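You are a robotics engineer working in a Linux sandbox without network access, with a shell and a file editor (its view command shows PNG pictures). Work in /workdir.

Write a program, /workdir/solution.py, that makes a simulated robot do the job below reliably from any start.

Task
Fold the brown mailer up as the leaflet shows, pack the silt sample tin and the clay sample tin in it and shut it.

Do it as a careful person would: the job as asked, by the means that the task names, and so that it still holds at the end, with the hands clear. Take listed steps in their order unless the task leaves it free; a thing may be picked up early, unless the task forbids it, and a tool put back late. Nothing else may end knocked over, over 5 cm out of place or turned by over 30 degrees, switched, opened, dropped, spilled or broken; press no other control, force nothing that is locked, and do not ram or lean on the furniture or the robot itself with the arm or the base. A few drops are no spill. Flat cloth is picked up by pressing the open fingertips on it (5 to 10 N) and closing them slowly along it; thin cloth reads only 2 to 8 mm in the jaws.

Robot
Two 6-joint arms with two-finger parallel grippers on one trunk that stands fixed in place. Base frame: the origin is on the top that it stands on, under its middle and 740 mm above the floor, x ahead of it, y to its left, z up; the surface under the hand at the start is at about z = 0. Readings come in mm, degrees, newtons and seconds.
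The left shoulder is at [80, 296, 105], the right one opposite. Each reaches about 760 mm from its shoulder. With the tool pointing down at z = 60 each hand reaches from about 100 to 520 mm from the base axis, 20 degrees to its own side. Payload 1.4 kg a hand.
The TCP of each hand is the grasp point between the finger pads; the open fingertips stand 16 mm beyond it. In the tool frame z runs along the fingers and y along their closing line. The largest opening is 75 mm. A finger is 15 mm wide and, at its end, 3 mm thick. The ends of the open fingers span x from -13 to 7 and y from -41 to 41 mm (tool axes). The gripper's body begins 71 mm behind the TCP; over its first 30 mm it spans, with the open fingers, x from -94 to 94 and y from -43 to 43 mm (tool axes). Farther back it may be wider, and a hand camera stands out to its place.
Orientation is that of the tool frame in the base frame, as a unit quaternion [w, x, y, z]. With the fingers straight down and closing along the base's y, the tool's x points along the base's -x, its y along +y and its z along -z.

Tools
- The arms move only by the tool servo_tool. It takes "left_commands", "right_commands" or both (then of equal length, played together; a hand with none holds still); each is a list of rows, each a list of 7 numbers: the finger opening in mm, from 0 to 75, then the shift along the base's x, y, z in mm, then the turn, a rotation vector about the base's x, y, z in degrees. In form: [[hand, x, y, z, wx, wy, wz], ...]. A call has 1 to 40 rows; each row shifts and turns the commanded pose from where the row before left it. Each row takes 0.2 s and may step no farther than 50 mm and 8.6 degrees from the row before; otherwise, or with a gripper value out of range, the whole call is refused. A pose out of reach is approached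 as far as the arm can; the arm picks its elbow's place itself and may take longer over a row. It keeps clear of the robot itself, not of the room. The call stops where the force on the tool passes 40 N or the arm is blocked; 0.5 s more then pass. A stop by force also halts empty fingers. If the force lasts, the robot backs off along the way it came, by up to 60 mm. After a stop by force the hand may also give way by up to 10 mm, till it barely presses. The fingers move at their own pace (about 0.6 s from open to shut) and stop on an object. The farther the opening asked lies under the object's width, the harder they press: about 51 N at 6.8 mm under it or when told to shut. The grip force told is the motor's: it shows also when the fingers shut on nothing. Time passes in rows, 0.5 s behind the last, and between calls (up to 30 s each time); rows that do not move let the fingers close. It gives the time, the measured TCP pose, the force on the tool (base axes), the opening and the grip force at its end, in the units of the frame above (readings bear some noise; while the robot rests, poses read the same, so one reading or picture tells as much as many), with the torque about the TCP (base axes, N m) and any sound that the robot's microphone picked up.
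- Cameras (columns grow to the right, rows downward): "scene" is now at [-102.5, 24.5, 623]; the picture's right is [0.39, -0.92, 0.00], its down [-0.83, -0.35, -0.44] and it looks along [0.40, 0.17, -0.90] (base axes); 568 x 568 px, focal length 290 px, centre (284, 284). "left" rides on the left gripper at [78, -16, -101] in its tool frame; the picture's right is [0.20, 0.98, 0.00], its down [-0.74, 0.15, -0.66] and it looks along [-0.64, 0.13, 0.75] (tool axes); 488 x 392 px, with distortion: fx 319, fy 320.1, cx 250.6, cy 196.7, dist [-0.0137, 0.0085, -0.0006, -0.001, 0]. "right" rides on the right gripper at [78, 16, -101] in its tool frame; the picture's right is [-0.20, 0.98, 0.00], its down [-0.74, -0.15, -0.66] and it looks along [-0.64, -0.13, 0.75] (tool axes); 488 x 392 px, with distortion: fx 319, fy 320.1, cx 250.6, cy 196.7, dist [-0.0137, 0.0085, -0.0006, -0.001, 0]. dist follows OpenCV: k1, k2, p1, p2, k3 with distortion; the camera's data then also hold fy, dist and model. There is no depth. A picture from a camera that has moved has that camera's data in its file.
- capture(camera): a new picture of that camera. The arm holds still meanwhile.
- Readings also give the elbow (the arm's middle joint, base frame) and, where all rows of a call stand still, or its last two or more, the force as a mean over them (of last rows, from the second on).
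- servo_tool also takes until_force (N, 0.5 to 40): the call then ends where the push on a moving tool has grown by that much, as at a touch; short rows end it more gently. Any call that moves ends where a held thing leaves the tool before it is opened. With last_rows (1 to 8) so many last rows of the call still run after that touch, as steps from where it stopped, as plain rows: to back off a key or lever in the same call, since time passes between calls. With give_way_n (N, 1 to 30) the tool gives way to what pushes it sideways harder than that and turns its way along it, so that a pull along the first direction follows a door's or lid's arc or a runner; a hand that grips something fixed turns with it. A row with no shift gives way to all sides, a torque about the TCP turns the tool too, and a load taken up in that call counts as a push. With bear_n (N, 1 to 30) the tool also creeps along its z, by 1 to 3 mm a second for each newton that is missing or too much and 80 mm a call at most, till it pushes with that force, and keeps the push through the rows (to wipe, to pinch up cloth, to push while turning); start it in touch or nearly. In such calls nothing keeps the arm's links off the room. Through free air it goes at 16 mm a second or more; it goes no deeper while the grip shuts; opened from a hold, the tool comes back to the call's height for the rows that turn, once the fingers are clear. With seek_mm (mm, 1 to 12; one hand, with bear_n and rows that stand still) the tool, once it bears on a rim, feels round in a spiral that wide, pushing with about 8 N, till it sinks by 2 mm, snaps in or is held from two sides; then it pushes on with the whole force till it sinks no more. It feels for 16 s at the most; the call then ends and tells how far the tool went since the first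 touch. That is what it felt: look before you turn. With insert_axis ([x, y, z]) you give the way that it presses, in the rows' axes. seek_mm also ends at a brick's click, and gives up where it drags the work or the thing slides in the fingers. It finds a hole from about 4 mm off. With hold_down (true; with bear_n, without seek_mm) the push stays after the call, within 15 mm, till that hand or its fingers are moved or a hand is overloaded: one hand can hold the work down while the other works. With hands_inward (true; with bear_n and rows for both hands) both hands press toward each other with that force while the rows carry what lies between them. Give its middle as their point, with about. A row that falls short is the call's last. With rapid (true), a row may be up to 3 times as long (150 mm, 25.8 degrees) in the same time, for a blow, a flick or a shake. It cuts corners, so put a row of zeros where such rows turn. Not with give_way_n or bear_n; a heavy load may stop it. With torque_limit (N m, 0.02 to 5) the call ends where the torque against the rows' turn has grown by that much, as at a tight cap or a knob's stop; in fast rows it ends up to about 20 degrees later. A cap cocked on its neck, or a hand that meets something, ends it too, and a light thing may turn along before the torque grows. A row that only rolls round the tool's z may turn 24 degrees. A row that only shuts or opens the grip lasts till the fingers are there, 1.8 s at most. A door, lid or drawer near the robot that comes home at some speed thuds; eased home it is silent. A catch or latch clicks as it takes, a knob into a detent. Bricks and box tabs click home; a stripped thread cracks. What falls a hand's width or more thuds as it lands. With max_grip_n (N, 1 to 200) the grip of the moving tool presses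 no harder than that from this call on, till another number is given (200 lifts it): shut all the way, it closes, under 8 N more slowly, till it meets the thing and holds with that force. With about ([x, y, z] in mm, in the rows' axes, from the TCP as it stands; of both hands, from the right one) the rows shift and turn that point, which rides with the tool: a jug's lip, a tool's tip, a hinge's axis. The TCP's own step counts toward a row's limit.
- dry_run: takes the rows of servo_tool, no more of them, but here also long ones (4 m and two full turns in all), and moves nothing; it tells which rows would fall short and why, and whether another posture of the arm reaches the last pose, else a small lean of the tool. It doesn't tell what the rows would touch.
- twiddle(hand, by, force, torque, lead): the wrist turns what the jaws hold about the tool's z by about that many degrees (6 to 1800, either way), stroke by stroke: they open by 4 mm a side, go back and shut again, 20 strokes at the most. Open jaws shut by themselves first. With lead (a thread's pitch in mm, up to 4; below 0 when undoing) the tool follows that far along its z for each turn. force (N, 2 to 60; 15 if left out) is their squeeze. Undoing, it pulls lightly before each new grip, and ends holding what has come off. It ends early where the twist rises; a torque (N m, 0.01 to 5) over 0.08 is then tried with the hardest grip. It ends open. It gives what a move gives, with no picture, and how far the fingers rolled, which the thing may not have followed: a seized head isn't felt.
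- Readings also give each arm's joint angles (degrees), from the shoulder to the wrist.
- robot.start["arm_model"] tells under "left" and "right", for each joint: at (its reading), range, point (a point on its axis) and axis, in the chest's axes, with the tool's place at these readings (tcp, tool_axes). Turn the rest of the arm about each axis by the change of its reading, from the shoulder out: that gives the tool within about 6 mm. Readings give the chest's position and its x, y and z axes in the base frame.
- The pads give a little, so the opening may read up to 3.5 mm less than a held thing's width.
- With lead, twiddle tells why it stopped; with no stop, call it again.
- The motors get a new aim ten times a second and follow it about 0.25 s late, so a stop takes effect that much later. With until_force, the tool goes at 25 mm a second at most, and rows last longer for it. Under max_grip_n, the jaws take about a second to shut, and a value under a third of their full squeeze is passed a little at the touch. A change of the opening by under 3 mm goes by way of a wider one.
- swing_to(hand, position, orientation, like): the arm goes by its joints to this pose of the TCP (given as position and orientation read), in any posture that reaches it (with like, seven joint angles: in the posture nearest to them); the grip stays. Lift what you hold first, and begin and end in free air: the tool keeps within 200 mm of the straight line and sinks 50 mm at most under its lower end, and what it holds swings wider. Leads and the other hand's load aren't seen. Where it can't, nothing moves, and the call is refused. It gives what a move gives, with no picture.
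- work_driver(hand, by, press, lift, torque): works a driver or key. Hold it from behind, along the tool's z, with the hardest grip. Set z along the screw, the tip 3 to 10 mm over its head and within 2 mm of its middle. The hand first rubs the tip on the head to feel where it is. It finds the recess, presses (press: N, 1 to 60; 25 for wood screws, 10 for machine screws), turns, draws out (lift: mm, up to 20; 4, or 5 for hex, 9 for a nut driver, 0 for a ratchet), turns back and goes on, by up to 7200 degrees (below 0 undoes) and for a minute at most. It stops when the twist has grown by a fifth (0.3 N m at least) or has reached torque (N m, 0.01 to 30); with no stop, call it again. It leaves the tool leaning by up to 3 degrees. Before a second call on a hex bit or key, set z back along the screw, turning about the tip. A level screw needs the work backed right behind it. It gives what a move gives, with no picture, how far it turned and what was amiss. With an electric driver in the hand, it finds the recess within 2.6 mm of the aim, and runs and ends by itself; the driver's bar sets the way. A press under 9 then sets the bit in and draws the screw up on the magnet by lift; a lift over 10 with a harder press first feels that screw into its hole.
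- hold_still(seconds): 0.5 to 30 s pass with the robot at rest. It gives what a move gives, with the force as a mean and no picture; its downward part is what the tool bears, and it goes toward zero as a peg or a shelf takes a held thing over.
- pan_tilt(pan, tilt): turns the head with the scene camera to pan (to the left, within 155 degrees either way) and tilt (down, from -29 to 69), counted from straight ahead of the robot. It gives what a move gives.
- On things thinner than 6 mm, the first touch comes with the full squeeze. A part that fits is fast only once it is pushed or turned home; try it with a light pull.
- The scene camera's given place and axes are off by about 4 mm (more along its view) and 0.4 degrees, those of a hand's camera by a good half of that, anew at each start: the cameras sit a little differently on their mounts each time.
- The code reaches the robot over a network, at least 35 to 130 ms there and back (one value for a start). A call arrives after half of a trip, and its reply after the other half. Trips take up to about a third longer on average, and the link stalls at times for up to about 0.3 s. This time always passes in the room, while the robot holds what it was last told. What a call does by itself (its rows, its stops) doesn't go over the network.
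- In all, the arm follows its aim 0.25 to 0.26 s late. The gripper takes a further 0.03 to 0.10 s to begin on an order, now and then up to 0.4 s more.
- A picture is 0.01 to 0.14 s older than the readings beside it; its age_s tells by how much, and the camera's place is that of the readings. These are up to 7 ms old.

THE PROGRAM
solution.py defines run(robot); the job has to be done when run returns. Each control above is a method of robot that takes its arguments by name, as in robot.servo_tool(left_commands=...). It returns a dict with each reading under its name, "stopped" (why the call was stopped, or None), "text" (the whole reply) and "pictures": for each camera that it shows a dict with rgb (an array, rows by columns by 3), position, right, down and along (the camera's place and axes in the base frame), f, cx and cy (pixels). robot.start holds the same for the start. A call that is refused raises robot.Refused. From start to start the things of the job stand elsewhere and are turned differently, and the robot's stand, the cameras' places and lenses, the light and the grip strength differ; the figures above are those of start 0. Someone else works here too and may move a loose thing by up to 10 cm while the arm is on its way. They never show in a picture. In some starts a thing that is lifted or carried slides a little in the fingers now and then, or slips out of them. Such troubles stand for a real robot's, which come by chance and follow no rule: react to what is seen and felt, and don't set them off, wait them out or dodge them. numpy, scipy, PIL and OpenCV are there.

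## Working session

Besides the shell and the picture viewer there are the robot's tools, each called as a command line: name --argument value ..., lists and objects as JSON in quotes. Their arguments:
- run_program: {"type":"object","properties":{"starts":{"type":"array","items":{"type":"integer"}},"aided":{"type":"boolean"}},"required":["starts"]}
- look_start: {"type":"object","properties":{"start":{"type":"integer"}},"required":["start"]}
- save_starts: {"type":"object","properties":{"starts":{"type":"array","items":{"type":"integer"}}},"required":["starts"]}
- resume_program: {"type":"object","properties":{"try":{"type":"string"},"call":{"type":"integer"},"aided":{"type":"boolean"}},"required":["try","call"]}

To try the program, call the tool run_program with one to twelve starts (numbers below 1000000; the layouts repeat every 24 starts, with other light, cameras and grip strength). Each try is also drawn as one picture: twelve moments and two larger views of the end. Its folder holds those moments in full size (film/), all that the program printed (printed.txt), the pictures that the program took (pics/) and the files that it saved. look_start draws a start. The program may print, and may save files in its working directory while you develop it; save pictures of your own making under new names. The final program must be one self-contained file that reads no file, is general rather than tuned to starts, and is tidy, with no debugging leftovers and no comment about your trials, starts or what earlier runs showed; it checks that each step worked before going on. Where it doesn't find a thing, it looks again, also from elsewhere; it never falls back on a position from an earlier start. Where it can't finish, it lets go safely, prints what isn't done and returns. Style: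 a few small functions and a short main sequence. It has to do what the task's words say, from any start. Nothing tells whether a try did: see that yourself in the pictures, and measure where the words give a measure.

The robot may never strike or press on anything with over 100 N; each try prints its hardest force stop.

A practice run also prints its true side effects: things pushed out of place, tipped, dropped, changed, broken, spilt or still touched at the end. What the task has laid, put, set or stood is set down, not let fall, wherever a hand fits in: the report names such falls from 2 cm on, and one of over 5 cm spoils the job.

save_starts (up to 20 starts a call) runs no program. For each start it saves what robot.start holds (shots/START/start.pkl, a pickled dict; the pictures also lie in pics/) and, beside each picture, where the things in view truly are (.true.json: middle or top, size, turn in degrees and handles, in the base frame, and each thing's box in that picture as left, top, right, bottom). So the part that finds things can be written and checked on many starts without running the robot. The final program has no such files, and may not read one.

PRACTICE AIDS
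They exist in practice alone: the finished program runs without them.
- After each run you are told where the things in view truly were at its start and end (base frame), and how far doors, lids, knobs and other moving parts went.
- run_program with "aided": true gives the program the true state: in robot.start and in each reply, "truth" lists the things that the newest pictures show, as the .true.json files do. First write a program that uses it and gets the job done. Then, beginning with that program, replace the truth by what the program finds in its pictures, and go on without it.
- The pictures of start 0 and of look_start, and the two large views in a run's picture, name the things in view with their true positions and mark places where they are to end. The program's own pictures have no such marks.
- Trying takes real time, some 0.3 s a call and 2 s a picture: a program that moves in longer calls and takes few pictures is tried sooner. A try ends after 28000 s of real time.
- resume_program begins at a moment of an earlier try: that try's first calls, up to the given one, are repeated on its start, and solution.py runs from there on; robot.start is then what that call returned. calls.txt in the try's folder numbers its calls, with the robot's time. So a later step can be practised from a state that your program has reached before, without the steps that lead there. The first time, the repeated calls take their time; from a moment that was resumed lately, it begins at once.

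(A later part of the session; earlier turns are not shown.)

run_program --starts '[24,31,34,35,36,38,39,40,25,27,28,32]' --aided true

```text
start 24: the program ran to its end; ended at 407 s after 248 calls; force stops 0; side effects: none; picture: runs/080_start24/film.png
truly, at the start (base frame, mm): brown mailer middle [136.0, 154.0, 2.0], turned -89.0 degrees; silt sample tin middle [117.0, 486.0, 12.0], turned 150.0 degrees; brown mailer inside top [140.0, 154.0, 3.0], turned -89.0 degrees; clay sample tin middle [338.0, -176.0, 12.0], turned 123.0 degrees; brown mailer tuck flap middle [374.0, 158.0, 2.0], turned to -0.0 degrees (shut 90.0, open 0.0); brown mailer left lid wing middle [297.0, 253.0, 2.0], turned to 0.0 degrees (shut 90.0, open 0.0); brown mailer lid middle [298.0, 156.0, 2.0], turned to -0.0 degrees (shut 90.0, open 0.0); mailer leaflet middle [517.0, 105.0, 133.0], turned -80.0 degrees; brown mailer left back ear middle [215.0, 263.0, 2.0], turned to 0.0 degrees (shut 90.0, open 0.0); brown mailer back wall middle [218.0, 155.0, 2.0], turned to -0.0 degrees (shut 90.0, open 0.0); brown mailer right lid wing middle [300.0, 59.0, 2.0], turned to 0.0 degrees (shut 90.0, open 0.0); brown mailer right back ear middle [218.0, 46.0, 2.0], turned to 0.0 degrees (shut 90.0, open 0.0); brown mailer left outer wall middle [134.0, 270.0, 2.0], turned to -0.0 degrees (shut 90.0, open 0.0); brown mailer left wall top middle [134.0, 300.0, 2.0], turned to 0.0 degrees (shut 90.0, open 0.0); brown mailer left inner wall middle [133.0, 331.0, 2.0], turned to 0.0 degrees (shut 90.0, open 0.0); brown mailer right outer wall middle [138.0, 38.0, 2.0], turned to -0.0 degrees (shut 90.0, open 0.0)
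truly, at the end (base frame, mm): brown mailer middle [102.0, 8.0, 2.0], turned -89.0 degrees; brown mailer inside top [106.0, 8.0, 3.0], turned -89.0 degrees; clay sample tin middle [221.0, -403.0, 12.0], turned 123.0 degrees; brown mailer left lid wing middle [262.0, 109.0, 2.0], turned to 0.0 degrees (shut 90.0, open 0.0); brown mailer right lid wing middle [267.0, -84.0, 2.0], turned to 0.0 degrees (shut 90.0, open 0.0); mailer leaflet middle [517.0, 105.0, 133.0], turned -80.0 degrees; brown mailer left back ear middle [179.0, 119.0, 2.0], turned to 0.0 degrees (shut 90.0, open 0.0); brown mailer right back ear middle [185.0, -98.0, 2.0], turned to 0.0 degrees (shut 90.0, open 0.0); brown mailer left inner wall middle [97.0, 185.0, 2.0], turned to -0.0 degrees (shut 90.0, open 0.0); brown mailer right inner wall middle [106.0, -169.0, 2.0], turned to 0.1 degrees (shut 90.0, open 0.0); brown mailer left wall top middle [98.0, 155.0, 2.0], turned to -0.0 degrees (shut 90.0, open 0.0); brown mailer tuck flap middle [339.0, 14.0, 2.0], turned to 0.0 degrees (shut 90.0, open 0.0); brown mailer right wall top middle [106.0, -138.0, 2.0], turned to -0.1 degrees (shut 90.0, open 0.0); brown mailer lid middle [263.0, 13.0, 2.0], turned to -0.0 degrees (shut 90.0, open 0.0); brown mailer left outer wall middle [99.0, 124.0, 2.0], turned to 0.0 degrees (shut 90.0, open 0.0); brown mailer right outer wall middle [105.0, -108.0, 2.0], turned to 0.0 degrees (shut 90.0, open 0.0)
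truly, parts that move: brown mailer tuck flap turns from 90 (shut) to 0 (open) degrees: -0 at the start, -0 to -0 on the way, 0 at the end; brown mailer left lid wing turns from 90 (shut) to 0 (open) degrees: 0 at the start, -0.1 to 0 on the way, 0 at the end; brown mailer lid turns from 90 (shut) to 0 (open) degrees: -0 at the start, -0 to -0 on the way, -0 at the end; brown mailer left back ear turns from 90 (shut) to 0 (open) degrees: 0 at the start, 0 to 0 on the way, 0 at the end; brown mailer back wall turns from 90 (shut) to 0 (open) degrees: -0 at the start, -0 to -0 on the way, -0 at the end; brown mailer right lid wing turns from 90 (shut) to 0 (open) degrees: 0 at the start, 0 to 0 on the way, 0 at the end; brown mailer right back ear turns from 90 (shut) to 0 (open) degrees: 0 at the start, 0 to 0 on the way, 0 at the end; brown mailer left outer wall turns from 90 (shut) to 0 (open) degrees: -0 at the start, -0 to 0.1 on the way, 0 at the end
trouble 5 220 Trouble('an arm fell short') ['lift_lid:1597', 'prise_wing:1580', 'lay_blank:1331']  @95,4,-91
trouble 5 231 Trouble('an arm fell short') ['lift_lid:1597', 'prise_wing:1580', 'lay_blank:1331']  @95,4,-91
trouble 5 242 Trouble('an arm fell short') ['lift_lid:1597', 'prise_wing:1580', 'lay_blank:1331']  @99,7,-89
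FAILED 5 Trouble(Trouble('an arm fell short')) ['persist:1834']  @102,8,-89

start 31: the program ran to its end; ended at 458 s after 332 calls; force stops 0; side effects: none; picture: runs/080_start31/film.png
truly, at the start (base frame, mm): brown mailer middle [148.0, 104.0, 2.0], turned -87.0 degrees; silt sample tin middle [97.0, 475.0, 12.0], turned 119.0 degrees; brown mailer inside top [152.0, 104.0, 3.0], turned -87.0 degrees; clay sample tin middle [288.0, -111.0, 12.0], turned -25.0 degrees; brown mailer left lid wing middle [305.0, 209.0, 2.0], turned to 0.0 degrees (shut 90.0, open 0.0); brown mailer tuck flap middle [385.0, 117.0, 2.0], turned to -0.0 degrees (shut 90.0, open 0.0); brown mailer left back ear middle [222.0, 217.0, 2.0], turned to 0.0 degrees (shut 90.0, open 0.0); mailer leaflet middle [511.0, 92.0, 133.0], turned -92.0 degrees; brown mailer lid middle [309.0, 113.0, 2.0], turned to -0.0 degrees (shut 90.0, open 0.0); brown mailer back wall middle [230.0, 108.0, 2.0], turned to -0.0 degrees (shut 90.0, open 0.0); brown mailer left inner wall middle [139.0, 281.0, 2.0], turned to 0.0 degrees (shut 90.0, open 0.0); brown mailer left wall top middle [140.0, 251.0, 2.0], turned to 0.0 degrees (shut 90.0, open 0.0); brown mailer left outer wall middle [142.0, 220.0, 2.0], turned to -0.0 degrees (shut 90.0, open 0.0); brown mailer right lid wing middle [315.0, 16.0, 2.0], turned to 0.0 degrees (shut 90.0, open 0.0); brown mailer right inner wall middle [157.0, -73.0, 2.0], turned to 0.0 degrees (shut 90.0, open 0.0); brown mailer right back ear middle [234.0, 0.0, 2.0], turned to 0.0 degrees (shut 90.0, open 0.0)
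truly, at the end (base frame, mm): brown mailer middle [250.0, -20.0, 2.0], turned -86.0 degrees; silt sample tin middle [97.0, 475.0, 12.0], turned 119.0 degrees; brown mailer inside top [254.0, -20.0, 3.0], turned -86.0 degrees; clay sample tin middle [215.0, -408.0, 12.0], turned -25.0 degrees; brown mailer right lid wing middle [385.0, -107.0, 80.0], turned to 26.0 degrees (shut 90.0, open 0.0); brown mailer left lid wing middle [379.0, 85.0, 73.0], turned to 0.3 degrees (shut 90.0, open 0.0); brown mailer right inner wall middle [261.0, -197.0, 2.0], turned to -0.0 degrees (shut 90.0, open 0.0); brown mailer right back ear middle [331.0, -124.0, 18.0], turned to -1.4 degrees (shut 90.0, open 0.0); brown mailer right wall top middle [259.0, -166.0, 2.0], turned to 0.0 degrees (shut 90.0, open 0.0); brown mailer left inner wall middle [239.0, 157.0, 2.0], turned to 0.1 degrees (shut 90.0, open 0.0); brown mailer left back ear middle [317.0, 93.0, 19.0], turned to 0.1 degrees (shut 90.0, open 0.0); brown mailer right outer wall middle [257.0, -136.0, 2.0], turned to 0.0 degrees (shut 90.0, open 0.0); brown mailer left wall top middle [241.0, 127.0, 2.0], turned to -0.1 degrees (shut 90.0, open 0.0); brown mailer left outer wall middle [243.0, 96.0, 2.0], turned to 0.0 degrees (shut 90.0, open 0.0); mailer leaflet middle [511.0, 92.0, 133.0], turned -92.0 degrees; brown mailer right front ear middle [177.0, -133.0, 2.0], turned to 0.0 degrees (shut 90.0, open 0.0)
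truly, parts that move: brown mailer left lid wing turns from 90 (shut) to 0 (open) degrees: 0 at the start, -0.1 to 0.3 on the way, 0.3 at the end; brown mailer tuck flap turns from 90 (shut) to 0 (open) degrees: -0 at the start, -0 to 0.1 on the way, 0.1 at the end; brown mailer left back ear turns from 90 (shut) to 0 (open) degrees: 0 at the start, 0 to 0.2 on the way, 0.1 at the end; brown mailer lid turns from 90 (shut) to 0 (open) degrees: -0 at the start, -0 to 12.8 on the way, -0 at the end; brown mailer back wall turns from 90 (shut) to 0 (open) degrees: -0 at the start, -0 to 87.3 on the way, 41.4 at the end; brown mailer left inner wall turns from 90 (shut) to 0 (open) degrees: 0 at the start, 0 to 0.1 on the way, 0.1 at the end; brown mailer left wall top turns from 90 (shut) to 0 (open) degrees: 0 at the start, -0.1 to 0 on the way, -0.1 at the end; brown mailer left outer wall turns from 90 (shut) to 0 (open) degrees: -0 at the start, -0 to -0 on the way, 0 at the end
trouble 3 101 Trouble('an arm fell short') ['lay_blank:1331', 'push_blank:1311', 'follow:721']  @104,16,-88
trouble 6 235 Trouble('the blank does not slide forward') ['raise_front:1632', 'slide_forward:1628'] back=42 rwi=26 @239,-1,-89
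trouble 6 281 Trouble('the blank does not slide forward') ['raise_front:1632', 'slide_forward:1628'] back=42 rwi=26 @250,-3,-90
trouble 6 327 Trouble('the blank does not slide forward') ['raise_front:1632', 'slide_forward:1628'] back=41 rwi=26 @250,-20,-86
FAILED 6 Trouble(Trouble('the blank does not slide forward')) ['persist:1834'] back=41 rwi=26 @250,-20,-86

start 34: the program ran to its end; ended at 525 s after 310 calls; force stops 0; side effects: none; picture: runs/080_start34/film.png
truly, at the start (base frame, mm): brown mailer middle [148.0, -116.0, 2.0], turned -81.0 degrees; silt sample tin middle [187.0, 193.0, 12.0], turned -29.0 degrees; brown mailer inside top [152.0, -115.0, 3.0], turned -81.0 degrees; clay sample tin middle [168.0, -466.0, 12.0], turned -169.0 degrees; mailer leaflet middle [516.0, -262.0, 133.0], turned -100.0 degrees; brown mailer right lid wing middle [324.0, -186.0, 2.0], turned to 0.0 degrees (shut 90.0, open 0.0); brown mailer right back ear middle [244.0, -210.0, 2.0], turned to 0.0 degrees (shut 90.0, open 0.0); brown mailer tuck flap middle [383.0, -79.0, 2.0], turned to -0.0 degrees (shut 90.0, open 0.0); brown mailer right inner wall middle [176.0, -291.0, 2.0], turned to 0.0 degrees (shut 90.0, open 0.0); brown mailer lid middle [308.0, -91.0, 2.0], turned to -0.0 degrees (shut 90.0, open 0.0); brown mailer right wall top middle [171.0, -261.0, 2.0], turned to 0.0 degrees (shut 90.0, open 0.0); brown mailer right outer wall middle [166.0, -230.0, 2.0], turned to -0.0 degrees (shut 90.0, open 0.0); brown mailer back wall middle [229.0, -103.0, 2.0], turned to -0.0 degrees (shut 90.0, open 0.0); brown mailer left lid wing middle [293.0, 5.0, 2.0], turned to 0.0 degrees (shut 90.0, open 0.0); brown mailer right front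 ear middle [86.0, -236.0, 2.0], turned to -0.0 degrees (shut 90.0, open 0.0); brown mailer left back ear middle [210.0, 4.0, 2.0], turned to 0.0 degrees (shut 90.0, open 0.0)
truly, at the end (base frame, mm): brown mailer middle [101.0, 10.0, 2.0], turned -85.0 degrees; silt sample tin middle [216.0, 399.0, 12.0], turned -59.0 degrees; brown mailer inside top [105.0, 10.0, 3.0], turned -85.0 degrees; clay sample tin middle [168.0, -466.0, 12.0], turned -169.0 degrees; brown mailer left lid wing middle [252.0, 120.0, 20.0], turned to 0.3 degrees (shut 90.0, open 0.0); mailer leaflet middle [516.0, -262.0, 133.0], turned -100.0 degrees; brown mailer right lid wing middle [268.0, -70.0, 30.0], turned to 29.7 degrees (shut 90.0, open 0.0); brown mailer left back ear middle [171.0, 125.0, 6.0], turned to 0.2 degrees (shut 90.0, open 0.0); brown mailer tuck flap middle [335.0, 30.0, 32.0], turned to 0.1 degrees (shut 90.0, open 0.0); brown mailer right back ear middle [190.0, -91.0, 6.0], turned to 0.1 degrees (shut 90.0, open 0.0); brown mailer lid middle [260.0, 24.0, 20.0], turned to -1.4 degrees (shut 90.0, open 0.0); brown mailer right inner wall middle [116.0, -167.0, 2.0], turned to 0.0 degrees (shut 90.0, open 0.0); brown mailer left inner wall middle [85.0, 186.0, 2.0], turned to 0.0 degrees (shut 90.0, open 0.0); brown mailer right wall top middle [114.0, -136.0, 2.0], turned to -0.0 degrees (shut 90.0, open 0.0); brown mailer left wall top middle [88.0, 156.0, 2.0], turned to -0.0 degrees (shut 90.0, open 0.0); brown mailer left outer wall middle [91.0, 125.0, 2.0], turned to 0.0 degrees (shut 90.0, open 0.0)
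truly, parts that move: brown mailer right lid wing turns from 90 (shut) to 0 (open) degrees: 0 at the start, 0 to 61.9 on the way, 29.7 at the end; brown mailer right back ear turns from 90 (shut) to 0 (open) degrees: 0 at the start, 0 to 0.1 on the way, 0.1 at the end; brown mailer tuck flap turns from 90 (shut) to 0 (open) degrees: -0 at the start, -0 to 0.1 on the way, 0.1 at the end; brown mailer right inner wall turns from 90 (shut) to 0 (open) degrees: 0 at the start, 0 to 0 on the way, 0 at the end; brown mailer lid turns from 90 (shut) to 0 (open) degrees: -0 at the start, -1.9 to 12.6 on the way, -1.4 at the end; brown mailer right wall top turns from 90 (shut) to 0 (open) degrees: 0 at the start, 0 to 0 on the way, -0 at the end; brown mailer right outer wall turns from 90 (shut) to 0 (open) degrees: -0 at the start, -0 to -0 on the way, 0 at the end; brown mailer back wall turns from 90 (shut) to 0 (open) degrees: -0 at the start, -0.1 to 32.1 on the way, 10.5 at the end
trouble 5 204 Trouble('an arm fell short') ['lift_lid:1598', 'pin_down:1567', 'pin:760'] rwi=17 @93,14,-88
trouble 5 283 Trouble('the back panel does not stay folded') ['lift_lid:1605', 'check:1555'] back=9 lid=-2 rwi=29 @100,10,-85
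trouble 5 305 Trouble('the back panel does not stay folded') ['lift_lid:1605', 'check:1555'] back=10 rwi=30 @101,10,-85
FAILED 5 Trouble(Trouble('the back panel does not stay folded')) ['persist:1834'] back=10 rwi=30 @101,10,-85

start 35: the program ran to its end; ended at 1035 s after 507 calls; force stops 0; side effects: none; picture: runs/080_start35/film.png
truly, at the start (base frame, mm): brown mailer middle [132.0, -129.0, 2.0], turned -105.0 degrees; silt sample tin middle [270.0, 89.0, 12.0], turned -100.0 degrees; brown mailer inside top [136.0, -130.0, 3.0], turned -105.0 degrees; clay sample tin middle [105.0, -484.0, 12.0], turned -59.0 degrees; brown mailer tuck flap middle [362.0, -189.0, 2.0], turned to -0.0 degrees (shut 90.0, open 0.0); brown mailer right lid wing middle [264.0, -264.0, 2.0], turned to 0.0 degrees (shut 90.0, open 0.0); brown mailer lid middle [288.0, -170.0, 2.0], turned to -0.0 degrees (shut 90.0, open 0.0); brown mailer right back ear middle [182.0, -254.0, 2.0], turned to 0.0 degrees (shut 90.0, open 0.0); brown mailer left lid wing middle [313.0, -76.0, 2.0], turned to 0.0 degrees (shut 90.0, open 0.0); brown mailer back wall middle [211.0, -150.0, 2.0], turned to -0.0 degrees (shut 90.0, open 0.0); mailer leaflet middle [498.0, -23.0, 133.0], turned -78.0 degrees; brown mailer left back ear middle [237.0, -44.0, 2.0], turned to 0.0 degrees (shut 90.0, open 0.0); brown mailer right outer wall middle [102.0, -241.0, 2.0], turned to -0.0 degrees (shut 90.0, open 0.0); brown mailer right wall top middle [95.0, -271.0, 2.0], turned to 0.0 degrees (shut 90.0, open 0.0); brown mailer right inner wall middle [87.0, -300.0, 2.0], turned to 0.0 degrees (shut 90.0, open 0.0); brown mailer left inner wall middle [177.0, 42.0, 2.0],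 turned to 0.0 degrees (shut 90.0, open 0.0)
truly, at the end (base frame, mm): silt sample tin middle [201.0, -77.0, 15.0], turned 114.0 degrees; brown mailer right wall top middle [200.0, -130.0, 57.0], turned to 80.6 degrees (shut 90.0, open 0.0); brown mailer right outer wall middle [200.0, -134.0, 29.0], turned to 89.6 degrees (shut 90.0, open 0.0); brown mailer right inner wall middle [200.0, -127.0, 31.0], turned to 98.6 degrees (shut 90.0, open 0.0); brown mailer left wall top middle [211.0, 40.0, 57.0], turned to 80.1 degrees (shut 90.0, open 0.0); brown mailer lid middle [206.0, -45.0, 55.0], turned to 90.6 degrees (shut 90.0, open 0.0); brown mailer left outer wall middle [211.0, 43.0, 29.0], turned to 89.6 degrees (shut 90.0, open 0.0); brown mailer left inner wall middle [211.0, 36.0, 31.0], turned to 99.1 degrees (shut 90.0, open 0.0); mailer leaflet middle [498.0, -23.0, 133.0], turned -78.0 degrees; brown mailer front wall middle [151.0, -42.0, 29.0], turned to 89.0 degrees (shut 90.0, open 0.0)
truly, parts that move: brown mailer tuck flap turns from 90 (shut) to 0 (open) degrees: -0 at the start, -0 to 111.6 on the way, 89 at the end; brown mailer right lid wing turns from 90 (shut) to 0 (open) degrees: 0 at the start, -33.8 to 163.1 on the way, 95.4 at the end; brown mailer lid turns from 90 (shut) to 0 (open) degrees: -0 at the start, -2.7 to 90.6 on the way, 90.6 at the end; brown mailer right back ear turns from 90 (shut) to 0 (open) degrees: 0 at the start, -40.3 to 157.9 on the way, 89.5 at the end; brown mailer left lid wing turns from 90 (shut) to 0 (open) degrees: 0 at the start, 0 to 163 on the way, 96.2 at the end; brown mailer back wall turns from 90 (shut) to 0 (open) degrees: -0 at the start, -0 to 151.1 on the way, 91.4 at the end; brown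 mailer left back ear turns from 90 (shut) to 0 (open) degrees: 0 at the start, -40.3 to 148.6 on the way, 89.4 at the end; brown mailer right outer wall turns from 90 (shut) to 0 (open) degrees: -0 at the start, -0 to 90.7 on the way, 89.6 at the end
ALL OK 1035.1 front=89 back=91 lid=91 flap=89 lfea=90 lbea=89 lwi=96 lwa=90 lri=80 lli=99 rfea=90 rbea=90 rwi=95 rwa=90 rri=81 rli=99 @206,-45,-94

start 36: the program ran to its end; ended at 574 s after 382 calls; force stops 1, the hardest at 40 N; side effects: none; picture: runs/080_start36/film.png
truly, at the start (base frame, mm): brown mailer middle [148.0, -65.0, 2.0], turned -87.0 degrees; silt sample tin middle [154.0, 216.0, 12.0], turned 161.0 degrees; brown mailer inside top [152.0, -65.0, 3.0], turned -87.0 degrees; clay sample tin middle [126.0, -531.0, 12.0], turned 21.0 degrees; brown mailer right lid wing middle [315.0, -153.0, 2.0], turned to 0.0 degrees (shut 90.0, open 0.0); brown mailer right back ear middle [233.0, -169.0, 2.0], turned to 0.0 degrees (shut 90.0, open 0.0); mailer leaflet middle [521.0, -55.0, 133.0], turned -93.0 degrees; brown mailer tuck flap middle [385.0, -53.0, 2.0], turned to -0.0 degrees (shut 90.0, open 0.0); brown mailer right inner wall middle [157.0, -242.0, 2.0], turned to 0.0 degrees (shut 90.0, open 0.0); brown mailer lid middle [309.0, -57.0, 2.0], turned to -0.0 degrees (shut 90.0, open 0.0); brown mailer right wall top middle [155.0, -212.0, 2.0], turned to 0.0 degrees (shut 90.0, open 0.0); brown mailer left lid wing middle [305.0, 40.0, 2.0], turned to 0.0 degrees (shut 90.0, open 0.0); brown mailer right outer wall middle [154.0, -181.0, 2.0], turned to -0.0 degrees (shut 90.0, open 0.0); brown mailer back wall middle [229.0, -61.0, 2.0], turned to -0.0 degrees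 (shut 90.0, open 0.0); brown mailer left back ear middle [222.0, 48.0, 2.0], turned to 0.0 degrees (shut 90.0, open 0.0); brown mailer left inner wall middle [138.0, 112.0, 2.0], turned to 0.0 degrees (shut 90.0, open 0.0)
truly, at the end (base frame, mm): brown mailer middle [270.0, -26.0, 2.0], turned -94.0 degrees; silt sample tin middle [221.0, 401.0, 12.0], turned 161.0 degrees; brown mailer inside top [274.0, -26.0, 3.0], turned -94.0 degrees; brown mailer right lid wing middle [393.0, -130.0, 79.0], turned to 27.0 degrees (shut 90.0, open 0.0); brown mailer right back ear middle [335.0, -139.0, 19.0], turned to 0.0 degrees (shut 90.0, open 0.0); brown mailer right inner wall middle [256.0, -202.0, 2.0], turned to -0.1 degrees (shut 90.0, open 0.0); brown mailer right wall top middle [259.0, -172.0, 2.0], turned to -0.2 degrees (shut 90.0, open 0.0); brown mailer left inner wall middle [284.0, 151.0, 2.0], turned to -0.1 degrees (shut 90.0, open 0.0); brown mailer right outer wall middle [261.0, -141.0, 2.0], turned to 0.1 degrees (shut 90.0, open 0.0); brown mailer left wall top middle [281.0, 121.0, 2.0], turned to -0.2 degrees (shut 90.0, open 0.0); brown mailer left lid wing middle [413.0, 61.0, 72.0], turned to 0.3 degrees (shut 90.0, open 0.0); brown mailer left back ear middle [352.0, 77.0, 19.0], turned to 0.1 degrees (shut 90.0, open 0.0); brown mailer left outer wall middle [279.0, 90.0, 2.0], turned to 0.2 degrees (shut 90.0, open 0.0); brown mailer tuck flap middle [463.0, -41.0, 121.0], turned to 0.1 degrees (shut 90.0, open 0.0); brown mailer right front ear middle [183.0, -128.0, 10.0], turned to 0.0 degrees (shut 90.0, open 0.0); brown mailer lid middle [405.0, -36.0, 72.0], turned to -0.2 degrees (shut 90.0, open 0.0)
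truly, parts that move: brown mailer right lid wing turns from 90 (shut) to 0 (open) degrees: 0 at the start, 0 to 50 on the way, 27 at the end; brown mailer right back ear turns from 90 (shut) to 0 (open) degrees: 0 at the start, 0 to 0 on the way, 0 at the end; brown mailer tuck flap turns from 90 (shut) to 0 (open) degrees: -0 at the start, -0 to 0.1 on the way, 0.1 at the end; brown mailer right inner wall turns from 90 (shut) to 0 (open) degrees: 0 at the start, -0.1 to 0 on the way, -0.1 at the end; brown mailer lid turns from 90 (shut) to 0 (open) degrees: -0 at the start, -0.2 to 12.6 on the way, -0.2 at the end; brown mailer right wall top turns from 90 (shut) to 0 (open) degrees: 0 at the start, -0.2 to 0 on the way, -0.2 at the end; brown mailer left lid wing turns from 90 (shut) to 0 (open) degrees: 0 at the start, 0 to 0.3 on the way, 0.3 at the end; brown mailer right outer wall turns from 90 (shut) to 0 (open) degrees: -0 at the start, -0 to 0.5 on the way, 0.1 at the end
trouble 6 280 Trouble('stopped in row 4 (left hand): the force on the tool passed its limit at 40 N (the readings are from after the s ['raise_front:1638', 'stroke:965', 'follow:718'] front=18 back=42 rwi=27 @250,-22,-86
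trouble 6 331 Trouble('the blank does not slide forward') ['raise_front:1632', 'slide_forward:1628'] front=18 back=41 rwi=27 @275,-24,-86
trouble 6 377 Trouble('the blank does not slide forward') ['raise_front:1632', 'slide_forward:1628'] front=18 back=41 rwi=27 @270,-26,-94
FAILED 6 Trouble(Trouble('the blank does not slide forward')) ['persist:1834'] front=18 back=41 rwi=27 @270,-26,-94

start 38: the program ran to its end; ended at 462 s after 270 calls; force stops 0; side effects: none; picture: runs/080_start38/film.png
truly, at the start (base frame, mm): brown mailer middle [173.0, 141.0, 2.0], turned -114.0 degrees; silt sample tin middle [103.0, 499.0, 12.0], turned -31.0 degrees; brown mailer inside top [176.0, 140.0, 3.0], turned -114.0 degrees; clay sample tin middle [294.0, -195.0, 12.0], turned 76.0 degrees; mailer leaflet middle [521.0, 225.0, 133.0], turned -80.0 degrees; brown mailer left lid wing middle [360.0, 164.0, 2.0], turned to 0.0 degrees (shut 90.0, open 0.0); brown mailer left back ear middle [290.0, 208.0, 2.0], turned to 0.0 degrees (shut 90.0, open 0.0); brown mailer left inner wall middle [245.0, 303.0, 2.0], turned to 0.0 degrees (shut 90.0, open 0.0); brown mailer left wall top middle [232.0, 276.0, 2.0], turned to 0.0 degrees (shut 90.0, open 0.0); brown mailer left outer wall middle [220.0, 247.0, 2.0], turned to -0.0 degrees (shut 90.0, open 0.0); brown mailer lid middle [320.0, 76.0, 2.0], turned to -0.0 degrees (shut 90.0, open 0.0); brown mailer back wall middle [247.0, 108.0, 2.0], turned to -0.0 degrees (shut 90.0, open 0.0); brown mailer tuck flap middle [390.0, 45.0, 2.0], turned to -0.0 degrees (shut 90.0, open 0.0); brown mailer left front ear middle [143.0, 273.0, 2.0], turned to -0.0 degrees (shut 90.0, open 0.0); brown mailer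 right lid wing middle [282.0, -13.0, 2.0], turned to 0.0 degrees (shut 90.0, open 0.0); brown mailer front wall middle [98.0, 174.0, 2.0], turned to 0.0 degrees (shut 90.0, open 0.0)
truly, at the end (base frame, mm): brown mailer middle [102.0, 6.0, 2.0], turned -85.0 degrees; silt sample tin middle [103.0, 499.0, 12.0], turned -31.0 degrees; brown mailer inside top [106.0, 6.0, 3.0], turned -85.0 degrees; clay sample tin middle [216.0, -404.0, 12.0], turned 76.0 degrees; mailer leaflet middle [521.0, 225.0, 133.0], turned -80.0 degrees; brown mailer left lid wing middle [254.0, 118.0, 2.0], turned to 0.3 degrees (shut 90.0, open 0.0); brown mailer right lid wing middle [272.0, -68.0, 17.0], turned to 49.5 degrees (shut 90.0, open 0.0); brown mailer left back ear middle [172.0, 122.0, 2.0], turned to 0.2 degrees (shut 90.0, open 0.0); brown mailer right back ear middle [192.0, -94.0, 2.0], turned to 0.1 degrees (shut 90.0, open 0.0); brown mailer right inner wall middle [119.0, -170.0, 2.0], turned to 0.1 degrees (shut 90.0, open 0.0); brown mailer right wall top middle [116.0, -140.0, 2.0], turned to -0.0 degrees (shut 90.0, open 0.0); brown mailer tuck flap middle [339.0, 29.0, 2.0], turned to 0.3 degrees (shut 90.0, open 0.0); brown mailer lid middle [263.0, 21.0, 2.0], turned to -0.0 degrees (shut 90.0, open 0.0); brown mailer left inner wall middle [85.0, 182.0, 2.0], turned to 0.0 degrees (shut 90.0, open 0.0); brown mailer right outer wall middle [113.0, -110.0, 2.0], turned to 0.0 degrees (shut 90.0, open 0.0); brown mailer left wall top middle [88.0, 152.0, 2.0], turned to 0.0 degrees (shut 90.0, open 0.0)
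truly, parts that move: brown mailer left lid wing turns from 90 (shut) to 0 (open) degrees: 0 at the start, 0 to 0.3 on the way, 0.3 at the end; brown mailer left back ear turns from 90 (shut) to 0 (open) degrees: 0 at the start, 0 to 0.2 on the way, 0.2 at the end; brown mailer left inner wall turns from 90 (shut) to 0 (open) degrees: 0 at the start, 0 to 0 on the way, 0 at the end; brown mailer left wall top turns from 90 (shut) to 0 (open) degrees: 0 at the start, 0 to 0 on the way, 0 at the end; brown mailer left outer wall turns from 90 (shut) to 0 (open) degrees: -0 at the start, -0 to 0.1 on the way, 0 at the end; brown mailer lid turns from 90 (shut) to 0 (open) degrees: -0 at the start, -1 to 12.2 on the way, -0 at the end; brown mailer back wall turns from 90 (shut) to 0 (open) degrees: -0 at the start, -0.1 to 14.5 on the way, 0 at the end; brown mailer tuck flap turns from 90 (shut) to 0 (open) degrees: -0 at the start, -0.1 to 0.3 on the way, 0.3 at the end
trouble 5 167 Trouble('an arm fell short') ['lift_lid:1598', 'pin_down:1567', 'pin:760'] rwi=16 @91,23,-94
trouble 5 227 Trouble('the back panel does not stay folded') ['lift_lid:1605', 'check:1555'] rwi=32 @102,6,-84
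trouble 5 265 Trouble('the back panel does not stay folded') ['lift_lid:1605', 'check:1555'] rwi=50 @102,6,-85
FAILED 5 Trouble(Trouble('the back panel does not stay folded')) ['persist:1834'] rwi=50 @102,6,-85

start 39: the program ran to its end; ended at 340 s after 238 calls; force stops 0; side effects: none; picture: runs/080_start39/film.png
truly, at the start (base frame, mm): brown mailer middle [182.0, -96.0, 2.0], turned -54.0 degrees; silt sample tin middle [234.0, 309.0, 12.0], turned 36.0 degrees; brown mailer inside top [185.0, -94.0, 3.0], turned -54.0 degrees; clay sample tin middle [96.0, -450.0, 12.0], turned 126.0 degrees; mailer leaflet middle [508.0, -157.0, 133.0], turned -95.0 degrees; brown mailer right inner wall middle [287.0, -239.0, 2.0], turned to 0.0 degrees (shut 90.0, open 0.0); brown mailer right wall top middle [269.0, -215.0, 2.0], turned to 0.0 degrees (shut 90.0, open 0.0); brown mailer right back ear middle [311.0, -137.0, 2.0], turned to 0.0 degrees (shut 90.0, open 0.0); brown mailer right outer wall middle [251.0, -190.0, 2.0], turned to -0.0 degrees (shut 90.0, open 0.0); brown mailer right lid wing middle [370.0, -79.0, 2.0], turned to 0.0 degrees (shut 90.0, open 0.0); brown mailer right front ear middle [182.0, -231.0, 2.0], turned to -0.0 degrees (shut 90.0, open 0.0); brown mailer tuck flap middle [374.0, 44.0, 2.0], turned to -0.0 degrees (shut 90.0, open 0.0); brown mailer left lid wing middle [256.0, 78.0, 2.0], turned to 0.0 degrees (shut 90.0, open 0.0); brown mailer back wall middle [248.0, -48.0, 2.0], turned to -0.0 degrees (shut 90.0, open 0.0); brown mailer lid middle [312.0, -1.0, 2.0], turned to -0.0 degrees (shut 90.0, open 0.0); brown mailer front wall middle [117.0, -144.0, 2.0], turned to 0.0 degrees (shut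 90.0, open 0.0)
truly, at the end (base frame, mm): brown mailer middle [93.0, 13.0, 2.0], turned -91.0 degrees; silt sample tin middle [222.0, 439.0, 12.0], turned 37.0 degrees; brown mailer inside top [97.0, 13.0, 3.0], turned -91.0 degrees; clay sample tin middle [96.0, -450.0, 12.0], turned 126.0 degrees; mailer leaflet middle [508.0, -157.0, 133.0], turned -95.0 degrees; brown mailer right lid wing middle [254.0, -79.0, 18.0], turned to 53.7 degrees (shut 90.0, open 0.0); brown mailer left lid wing middle [258.0, 107.0, 2.0], turned to 0.3 degrees (shut 90.0, open 0.0); brown mailer right back ear middle [171.0, -97.0, 2.0], turned to 0.1 degrees (shut 90.0, open 0.0); brown mailer left back ear middle [176.0, 120.0, 2.0], turned to 0.2 degrees (shut 90.0, open 0.0); brown mailer right inner wall middle [90.0, -164.0, 2.0], turned to 0.1 degrees (shut 90.0, open 0.0); brown mailer left inner wall middle [97.0, 190.0, 2.0], turned to -0.0 degrees (shut 90.0, open 0.0); brown mailer right wall top middle [91.0, -134.0, 2.0], turned to -0.1 degrees (shut 90.0, open 0.0); brown mailer left wall top middle [96.0, 160.0, 2.0], turned to -0.0 degrees (shut 90.0, open 0.0); brown mailer tuck flap middle [331.0, 8.0, 2.0], turned to 0.1 degrees (shut 90.0, open 0.0); brown mailer right outer wall middle [91.0, -103.0, 2.0], turned to 0.0 degrees (shut 90.0, open 0.0); brown mailer left outer wall middle [96.0, 129.0, 2.0], turned to 0.0 degrees (shut 90.0, open 0.0)
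truly, parts that move: brown mailer right inner wall turns from 90 (shut) to 0 (open) degrees: 0 at the start, 0 to 0.1 on the way, 0.1 at the end; brown mailer right wall top turns from 90 (shut) to 0 (open) degrees: 0 at the start, -0.1 to 0 on the way, -0.1 at the end; brown mailer right back ear turns from 90 (shut) to 0 (open) degrees: 0 at the start, 0 to 0.1 on the way, 0.1 at the end; brown mailer right outer wall turns from 90 (shut) to 0 (open) degrees: -0 at the start, -0 to -0 on the way, 0 at the end; brown mailer right lid wing turns from 90 (shut) to 0 (open) degrees: 0 at the start, 0 to 102.7 on the way, 53.7 at the end; brown mailer right front ear turns from 90 (shut) to 0 (open) degrees: -0 at the start, -0 to -0 on the way, 0 at the end; brown mailer tuck flap turns from 90 (shut) to 0 (open) degrees: -0 at the start, -0 to 0.1 on the way, 0.1 at the end; brown mailer left lid wing turns from 90 (shut) to 0 (open) degrees: 0 at the start, 0 to 0.3 on the way, 0.3 at the end
trouble 5 165 Trouble('an arm fell short') ['lift_lid:1598', 'pin_down:1567', 'pin:758'] rwi=18 @93,13,-91
trouble 5 195 Trouble('an arm fell short') ['lift_lid:1598', 'pin_down:1567', 'pin:758'] rwi=35 @93,13,-91
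trouble 5 230 Trouble('no surface is felt under the fingertips') ['lift_lid:1598', 'pin_down:1567', 'pin:758'] rwi=54 @93,13,-91
FAILED 5 Trouble(Trouble('no surface is felt under the fingertips')) ['persist:1834'] rwi=54 @93,13,-91

start 40: the program ran to its end; ended at 726 s after 476 calls; force stops 14, the hardest at 56 N; side effects: none; picture: runs/080_start40/film.png
truly, at the start (base frame, mm): brown mailer middle [120.0, 101.0, 2.0], turned -95.0 degrees; silt sample tin middle [156.0, 460.0, 12.0], turned -62.0 degrees; brown mailer inside top [124.0, 101.0, 3.0], turned -95.0 degrees; clay sample tin middle [58.0, -170.0, 12.0], turned 152.0 degrees; brown mailer left lid wing middle [290.0, 184.0, 2.0], turned to 0.0 degrees (shut 90.0, open 0.0); brown mailer left back ear middle [209.0, 202.0, 2.0], turned to 0.0 degrees (shut 90.0, open 0.0); brown mailer tuck flap middle [357.0, 81.0, 2.0], turned to -0.0 degrees (shut 90.0, open 0.0); mailer leaflet middle [519.0, 67.0, 133.0], turned -86.0 degrees; brown mailer lid middle [281.0, 87.0, 2.0], turned to -0.0 degrees (shut 90.0, open 0.0); brown mailer left inner wall middle [135.0, 277.0, 2.0], turned to 0.0 degrees (shut 90.0, open 0.0); brown mailer left wall top middle [132.0, 247.0, 2.0], turned to 0.0 degrees (shut 90.0, open 0.0); brown mailer left outer wall middle [130.0, 217.0, 2.0], turned to -0.0 degrees (shut 90.0, open 0.0); brown mailer back wall middle [201.0, 94.0, 2.0], turned to -0.0 degrees (shut 90.0, open 0.0); brown mailer right lid wing middle [274.0, -9.0, 2.0], turned to 0.0 degrees (shut 90.0, open 0.0); brown mailer right back ear middle [191.0, -14.0, 2.0], turned to 0.0 degrees (shut 90.0, open 0.0); brown mailer left front ear middle [49.0, 216.0,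 2.0], turned to -0.0 degrees (shut 90.0, open 0.0)
truly, at the end (base frame, mm): brown mailer middle [99.0, 16.0, 2.0], turned -89.0 degrees; brown mailer inside top [103.0, 16.0, 3.0], turned -89.0 degrees; clay sample tin middle [218.0, -398.0, 12.0], turned 154.0 degrees; brown mailer left lid wing middle [260.0, 116.0, 2.0], turned to 0.6 degrees (shut 90.0, open 0.0); brown mailer right lid wing middle [263.0, -70.0, 17.0], turned to 51.3 degrees (shut 90.0, open 0.0); brown mailer left back ear middle [177.0, 126.0, 2.0], turned to 0.1 degrees (shut 90.0, open 0.0); brown mailer right back ear middle [181.0, -91.0, 2.0], turned to 0.1 degrees (shut 90.0, open 0.0); mailer leaflet middle [519.0, 67.0, 133.0], turned -86.0 degrees; brown mailer left inner wall middle [96.0, 193.0, 2.0], turned to -0.0 degrees (shut 90.0, open 0.0); brown mailer right inner wall middle [102.0, -161.0, 2.0], turned to 0.0 degrees (shut 90.0, open 0.0); brown mailer left wall top middle [96.0, 163.0, 2.0], turned to -0.0 degrees (shut 90.0, open 0.0); brown mailer tuck flap middle [337.0, 21.0, 2.0], turned to 0.1 degrees (shut 90.0, open 0.0); brown mailer right wall top middle [102.0, -131.0, 2.0], turned to -0.0 degrees (shut 90.0, open 0.0); brown mailer lid middle [260.0, 19.0, 2.0], turned to 0.1 degrees (shut 90.0, open 0.0); brown mailer left outer wall middle [97.0, 132.0, 2.0], turned to 0.0 degrees (shut 90.0, open 0.0); brown mailer right outer wall middle [101.0, -100.0, 2.0], turned to 0.0 degrees (shut 90.0, open 0.0)
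truly, parts that move: brown mailer left lid wing turns from 90 (shut) to 0 (open) degrees: 0 at the start, -0.1 to 0.7 on the way, 0.6 at the end; brown mailer left back ear turns from 90 (shut) to 0 (open) degrees: 0 at the start, 0 to 0.1 on the way, 0.1 at the end; brown mailer tuck flap turns from 90 (shut) to 0 (open) degrees: -0 at the start, -0.1 to 0.1 on the way, 0.1 at the end; brown mailer lid turns from 90 (shut) to 0 (open) degrees: -0 at the start, -1.5 to 10.9 on the way, 0.1 at the end; brown mailer left inner wall turns from 90 (shut) to 0 (open) degrees: 0 at the start, 0 to 0.1 on the way, -0 at the end; brown mailer left wall top turns from 90 (shut) to 0 (open) degrees: 0 at the start, -0.1 to 0 on the way, -0 at the end; brown mailer left outer wall turns from 90 (shut) to 0 (open) degrees: -0 at the start, -0 to 0.2 on the way, 0 at the end; brown mailer back wall turns from 90 (shut) to 0 (open) degrees: -0 at the start, -0 to 14.1 on the way, 0 at the end
trouble 2 71 Trouble('stopped in row 6 (right hand): the force on the tool passed its limit at 40 N (the readings are from after the  ['clear_table:1198', 'move_aside:1185', 'follow:721']  @120,101,-95
trouble 5 336 Trouble('an arm fell short') ['lift_lid:1598', 'pin_down:1567', 'pin:758'] rwi=19 @96,13,-92
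trouble 5 429 Trouble('the back panel does not stay folded') ['lift_lid:1605', 'check:1555'] rwi=34 @99,16,-89
trouble 5 471 Trouble('the back panel does not stay folded') ['lift_lid:1605', 'check:1555'] rwi=51 @99,16,-89
FAILED 5 Trouble(Trouble('the back panel does not stay folded')) ['persist:1834'] rwi=51 @99,16,-89

start 25: the program ran to its end; ended at 519 s after 319 calls; force stops 0; side effects: none; picture: runs/080_start25/film.png
truly, at the start (base frame, mm): brown mailer middle [149.0, 128.0, 2.0], turned 117.0 degrees; silt sample tin middle [187.0, -176.0, 12.0], turned -10.0 degrees; brown mailer inside top [146.0, 126.0, 3.0], turned 117.0 degrees; clay sample tin middle [101.0, 555.0, 12.0], turned 125.0 degrees; brown mailer front wall middle [221.0, 165.0, 2.0], turned to 0.0 degrees (shut 90.0, open 0.0); brown mailer right front ear middle [170.0, 261.0, 2.0], turned to -0.0 degrees (shut 90.0, open 0.0); brown mailer left front ear middle [270.0, 68.0, 2.0], turned to -0.0 degrees (shut 90.0, open 0.0); brown mailer right outer wall middle [96.0, 231.0, 2.0], turned to -0.0 degrees (shut 90.0, open 0.0); brown mailer left inner wall middle [231.0, -30.0, 2.0], turned to 0.0 degrees (shut 90.0, open 0.0); brown mailer right wall top middle [82.0, 258.0, 2.0], turned to 0.0 degrees (shut 90.0, open 0.0); brown mailer right inner wall middle [68.0, 285.0, 2.0], turned to 0.0 degrees (shut 90.0, open 0.0); brown mailer left outer wall middle [203.0, 25.0, 2.0], turned to -0.0 degrees (shut 90.0, open 0.0); brown mailer left wall top middle [217.0, -3.0, 2.0], turned to 0.0 degrees (shut 90.0, open 0.0); brown mailer back wall middle [77.0, 90.0, 2.0], turned to -0.0 degrees (shut 90.0, open 0.0); brown mailer right back ear middle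 [28.0, 187.0, 2.0], turned to 0.0 degrees (shut 90.0, open 0.0); brown mailer left back ear middle [128.0, -5.0, 2.0], turned to 0.0 degrees (shut 90.0, open 0.0)
truly, at the end (base frame, mm): brown mailer middle [99.0, 25.0, 2.0], turned -90.0 degrees; silt sample tin middle [223.0, -411.0, 12.0], turned -40.0 degrees; brown mailer inside top [103.0, 25.0, 3.0], turned -90.0 degrees; brown mailer left lid wing middle [223.0, 122.0, 84.0], turned to 1.2 degrees (shut 90.0, open 0.0); brown mailer tuck flap middle [272.0, 26.0, 142.0], turned to 0.0 degrees (shut 90.0, open 0.0); brown mailer right lid wing middle [219.0, -71.0, 88.0], turned to 18.9 degrees (shut 90.0, open 0.0); brown mailer left back ear middle [170.0, 134.0, 21.0], turned to 0.3 degrees (shut 90.0, open 0.0); brown mailer lid middle [223.0, 25.0, 83.0], turned to 0.9 degrees (shut 90.0, open 0.0); brown mailer right back ear middle [170.0, -83.0, 21.0], turned to 0.0 degrees (shut 90.0, open 0.0); brown mailer left inner wall middle [98.0, 202.0, 2.0], turned to -0.0 degrees (shut 90.0, open 0.0); brown mailer left wall top middle [99.0, 172.0, 2.0], turned to -0.0 degrees (shut 90.0, open 0.0); brown mailer right inner wall middle [99.0, -152.0, 2.0], turned to 0.0 degrees (shut 90.0, open 0.0); brown mailer left outer wall middle [99.0, 141.0, 2.0], turned to 0.1 degrees (shut 90.0, open 0.0); brown mailer right wall top middle [99.0, -122.0, 2.0], turned to -0.0 degrees (shut 90.0, open 0.0); brown mailer back wall middle [171.0, 25.0, 22.0], turned to 49.1 degrees (shut 90.0, open 0.0); brown mailer right outer wall middle [99.0, -91.0, 2.0], turned to 0.0 degrees (shut 90.0, open 0.0)
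truly, parts that move: brown mailer front wall turns from 90 (shut) to 0 (open) degrees: 0 at the start, -0.2 to 0.1 on the way, 0.1 at the end; brown mailer right front ear turns from 90 (shut) to 0 (open) degrees: -0 at the start, -0 to 0.1 on the way, 0.1 at the end; brown mailer left front ear turns from 90 (shut) to 0 (open) degrees: -0 at the start, -0 to 0.1 on the way, 0 at the end; brown mailer right outer wall turns from 90 (shut) to 0 (open) degrees: -0 at the start, -0 to -0 on the way, 0 at the end; brown mailer left inner wall turns from 90 (shut) to 0 (open) degrees: 0 at the start, 0 to 0.1 on the way, -0 at the end; brown mailer right wall top turns from 90 (shut) to 0 (open) degrees: 0 at the start, 0 to 0 on the way, -0 at the end; brown mailer right inner wall turns from 90 (shut) to 0 (open) degrees: 0 at the start, 0 to 0 on the way, 0 at the end; brown mailer left outer wall turns from 90 (shut) to 0 (open) degrees: -0 at the start, -0 to 0.1 on the way, 0.1 at the end
trouble 6 280 Trouble('an arm fell short') ['raise_front:1632', 'slide_forward:1619', 'stroke:965'] back=49 rwi=19 @99,25,-90
trouble 6 295 Trouble('an arm fell short') ['raise_front:1632', 'slide_forward:1619', 'stroke:965'] back=49 rwi=19 @99,25,-90
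trouble 6 310 Trouble('an arm fell short') ['raise_front:1632', 'slide_forward:1619', 'stroke:965'] back=49 rwi=19 @99,25,-90
FAILED 6 Trouble(Trouble('an arm fell short')) ['persist:1834'] back=49 rwi=19 @99,25,-90

start 27: the program ran to its end; ended at 663 s after 399 calls; force stops 0; side effects: none; picture: runs/080_start27/film.png
truly, at the start (base frame, mm): brown mailer middle [132.0, 124.0, 2.0], turned 99.0 degrees; silt sample tin middle [77.0, -143.0, 12.0], turned 152.0 degrees; brown mailer inside top [128.0, 123.0, 3.0], turned 99.0 degrees; clay sample tin middle [155.0, 450.0, 12.0], turned -6.0 degrees; brown mailer right front ear middle [195.0, 243.0, 2.0], turned to -0.0 degrees (shut 90.0, open 0.0); brown mailer front wall middle [213.0, 136.0, 2.0], turned to 0.0 degrees (shut 90.0, open 0.0); brown mailer right outer wall middle [115.0, 238.0, 2.0], turned to -0.0 degrees (shut 90.0, open 0.0); brown mailer right wall top middle [110.0, 269.0, 2.0], turned to 0.0 degrees (shut 90.0, open 0.0); brown mailer right inner wall middle [105.0, 299.0, 2.0], turned to 0.0 degrees (shut 90.0, open 0.0); brown mailer left front ear middle [228.0, 29.0, 2.0], turned to -0.0 degrees (shut 90.0, open 0.0); brown mailer left inner wall middle [160.0, -51.0, 2.0], turned to 0.0 degrees (shut 90.0, open 0.0); brown mailer left wall top middle [155.0, -21.0, 2.0], turned to 0.0 degrees (shut 90.0, open 0.0); brown mailer right back ear middle [36.0, 219.0, 2.0], turned to 0.0 degrees (shut 90.0, open 0.0); brown mailer left outer wall middle [150.0, 9.0, 2.0], turned to -0.0 degrees (shut 90.0, open 0.0); brown mailer back wall middle [52.0, 111.0, 2.0], turned to -0.0 degrees (shut 90.0, open 0.0)
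truly, at the end (base frame, mm): brown mailer middle [95.0, 13.0, 2.0], turned -92.0 degrees; silt sample tin middle [211.0, -405.0, 12.0], turned 152.0 degrees; brown mailer inside top [99.0, 13.0, 3.0], turned -92.0 degrees; clay sample tin middle [155.0, 450.0, 12.0], turned -6.0 degrees; brown mailer left lid wing middle [261.0, 104.0, 2.0], turned to 0.5 degrees (shut 90.0, open 0.0); brown mailer right lid wing middle [254.0, -82.0, 18.0], turned to 53.4 degrees (shut 90.0, open 0.0); brown mailer left back ear middle [180.0, 118.0, 2.0], turned to 0.2 degrees (shut 90.0, open 0.0); brown mailer right back ear middle [171.0, -99.0, 2.0], turned to 0.1 degrees (shut 90.0, open 0.0); brown mailer left inner wall middle [102.0, 190.0, 2.0], turned to -0.0 degrees (shut 90.0, open 0.0); brown mailer left wall top middle [101.0, 160.0, 2.0], turned to -0.0 degrees (shut 90.0, open 0.0); brown mailer right inner wall middle [88.0, -164.0, 2.0], turned to 0.1 degrees (shut 90.0, open 0.0); brown mailer left outer wall middle [100.0, 129.0, 2.0], turned to 0.0 degrees (shut 90.0, open 0.0); brown mailer tuck flap middle [333.0, 4.0, 2.0], turned to 0.0 degrees (shut 90.0, open 0.0); brown mailer lid middle [257.0, 7.0, 2.0], turned to 0.1 degrees (shut 90.0, open 0.0); brown mailer right wall top middle [89.0, -134.0, 2.0], turned to -0.1 degrees (shut 90.0, open 0.0); brown mailer right outer wall middle [91.0, -103.0, 2.0], turned to 0.0 degrees (shut 90.0, open 0.0)
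truly, parts that move: brown mailer right front ear turns from 90 (shut) to 0 (open) degrees: -0 at the start, -0 to 0.1 on the way, 0 at the end; brown mailer front wall turns from 90 (shut) to 0 (open) degrees: 0 at the start, -0.2 to 0.1 on the way, 0 at the end; brown mailer right outer wall turns from 90 (shut) to 0 (open) degrees: -0 at the start, -0 to -0 on the way, 0 at the end; brown mailer right wall top turns from 90 (shut) to 0 (open) degrees: 0 at the start, -0.1 to 0 on the way, -0.1 at the end; brown mailer right inner wall turns from 90 (shut) to 0 (open) degrees: 0 at the start, 0 to 0.2 on the way, 0.1 at the end; brown mailer left front ear turns from 90 (shut) to 0 (open) degrees: -0 at the start, -0 to 0.3 on the way, 0.2 at the end; brown mailer left inner wall turns from 90 (shut) to 0 (open) degrees: 0 at the start, 0 to 0.1 on the way, -0 at the end; brown mailer left wall top turns from 90 (shut) to 0 (open) degrees: 0 at the start, -0.1 to 0 on the way, -0 at the end
trouble 5 311 Trouble('an arm fell short') ['lift_lid:1598', 'pin_down:1567', 'pin:760'] rwi=17 @87,14,-91
trouble 5 341 Trouble('an arm fell short') ['lift_lid:1598', 'pin_down:1567', 'pin:760'] rwi=38 @85,14,-90
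trouble 5 394 Trouble('the back panel does not stay folded') ['lift_lid:1605', 'check:1555'] rwi=53 @95,13,-92
FAILED 5 Trouble(Trouble('the back panel does not stay folded')) ['persist:1834'] rwi=53 @95,13,-92

start 28: the program ran to its end; ended at 1369 s after 644 calls; force stops 3, the hardest at 49 N; side effects: none; picture: runs/080_start28/film.png
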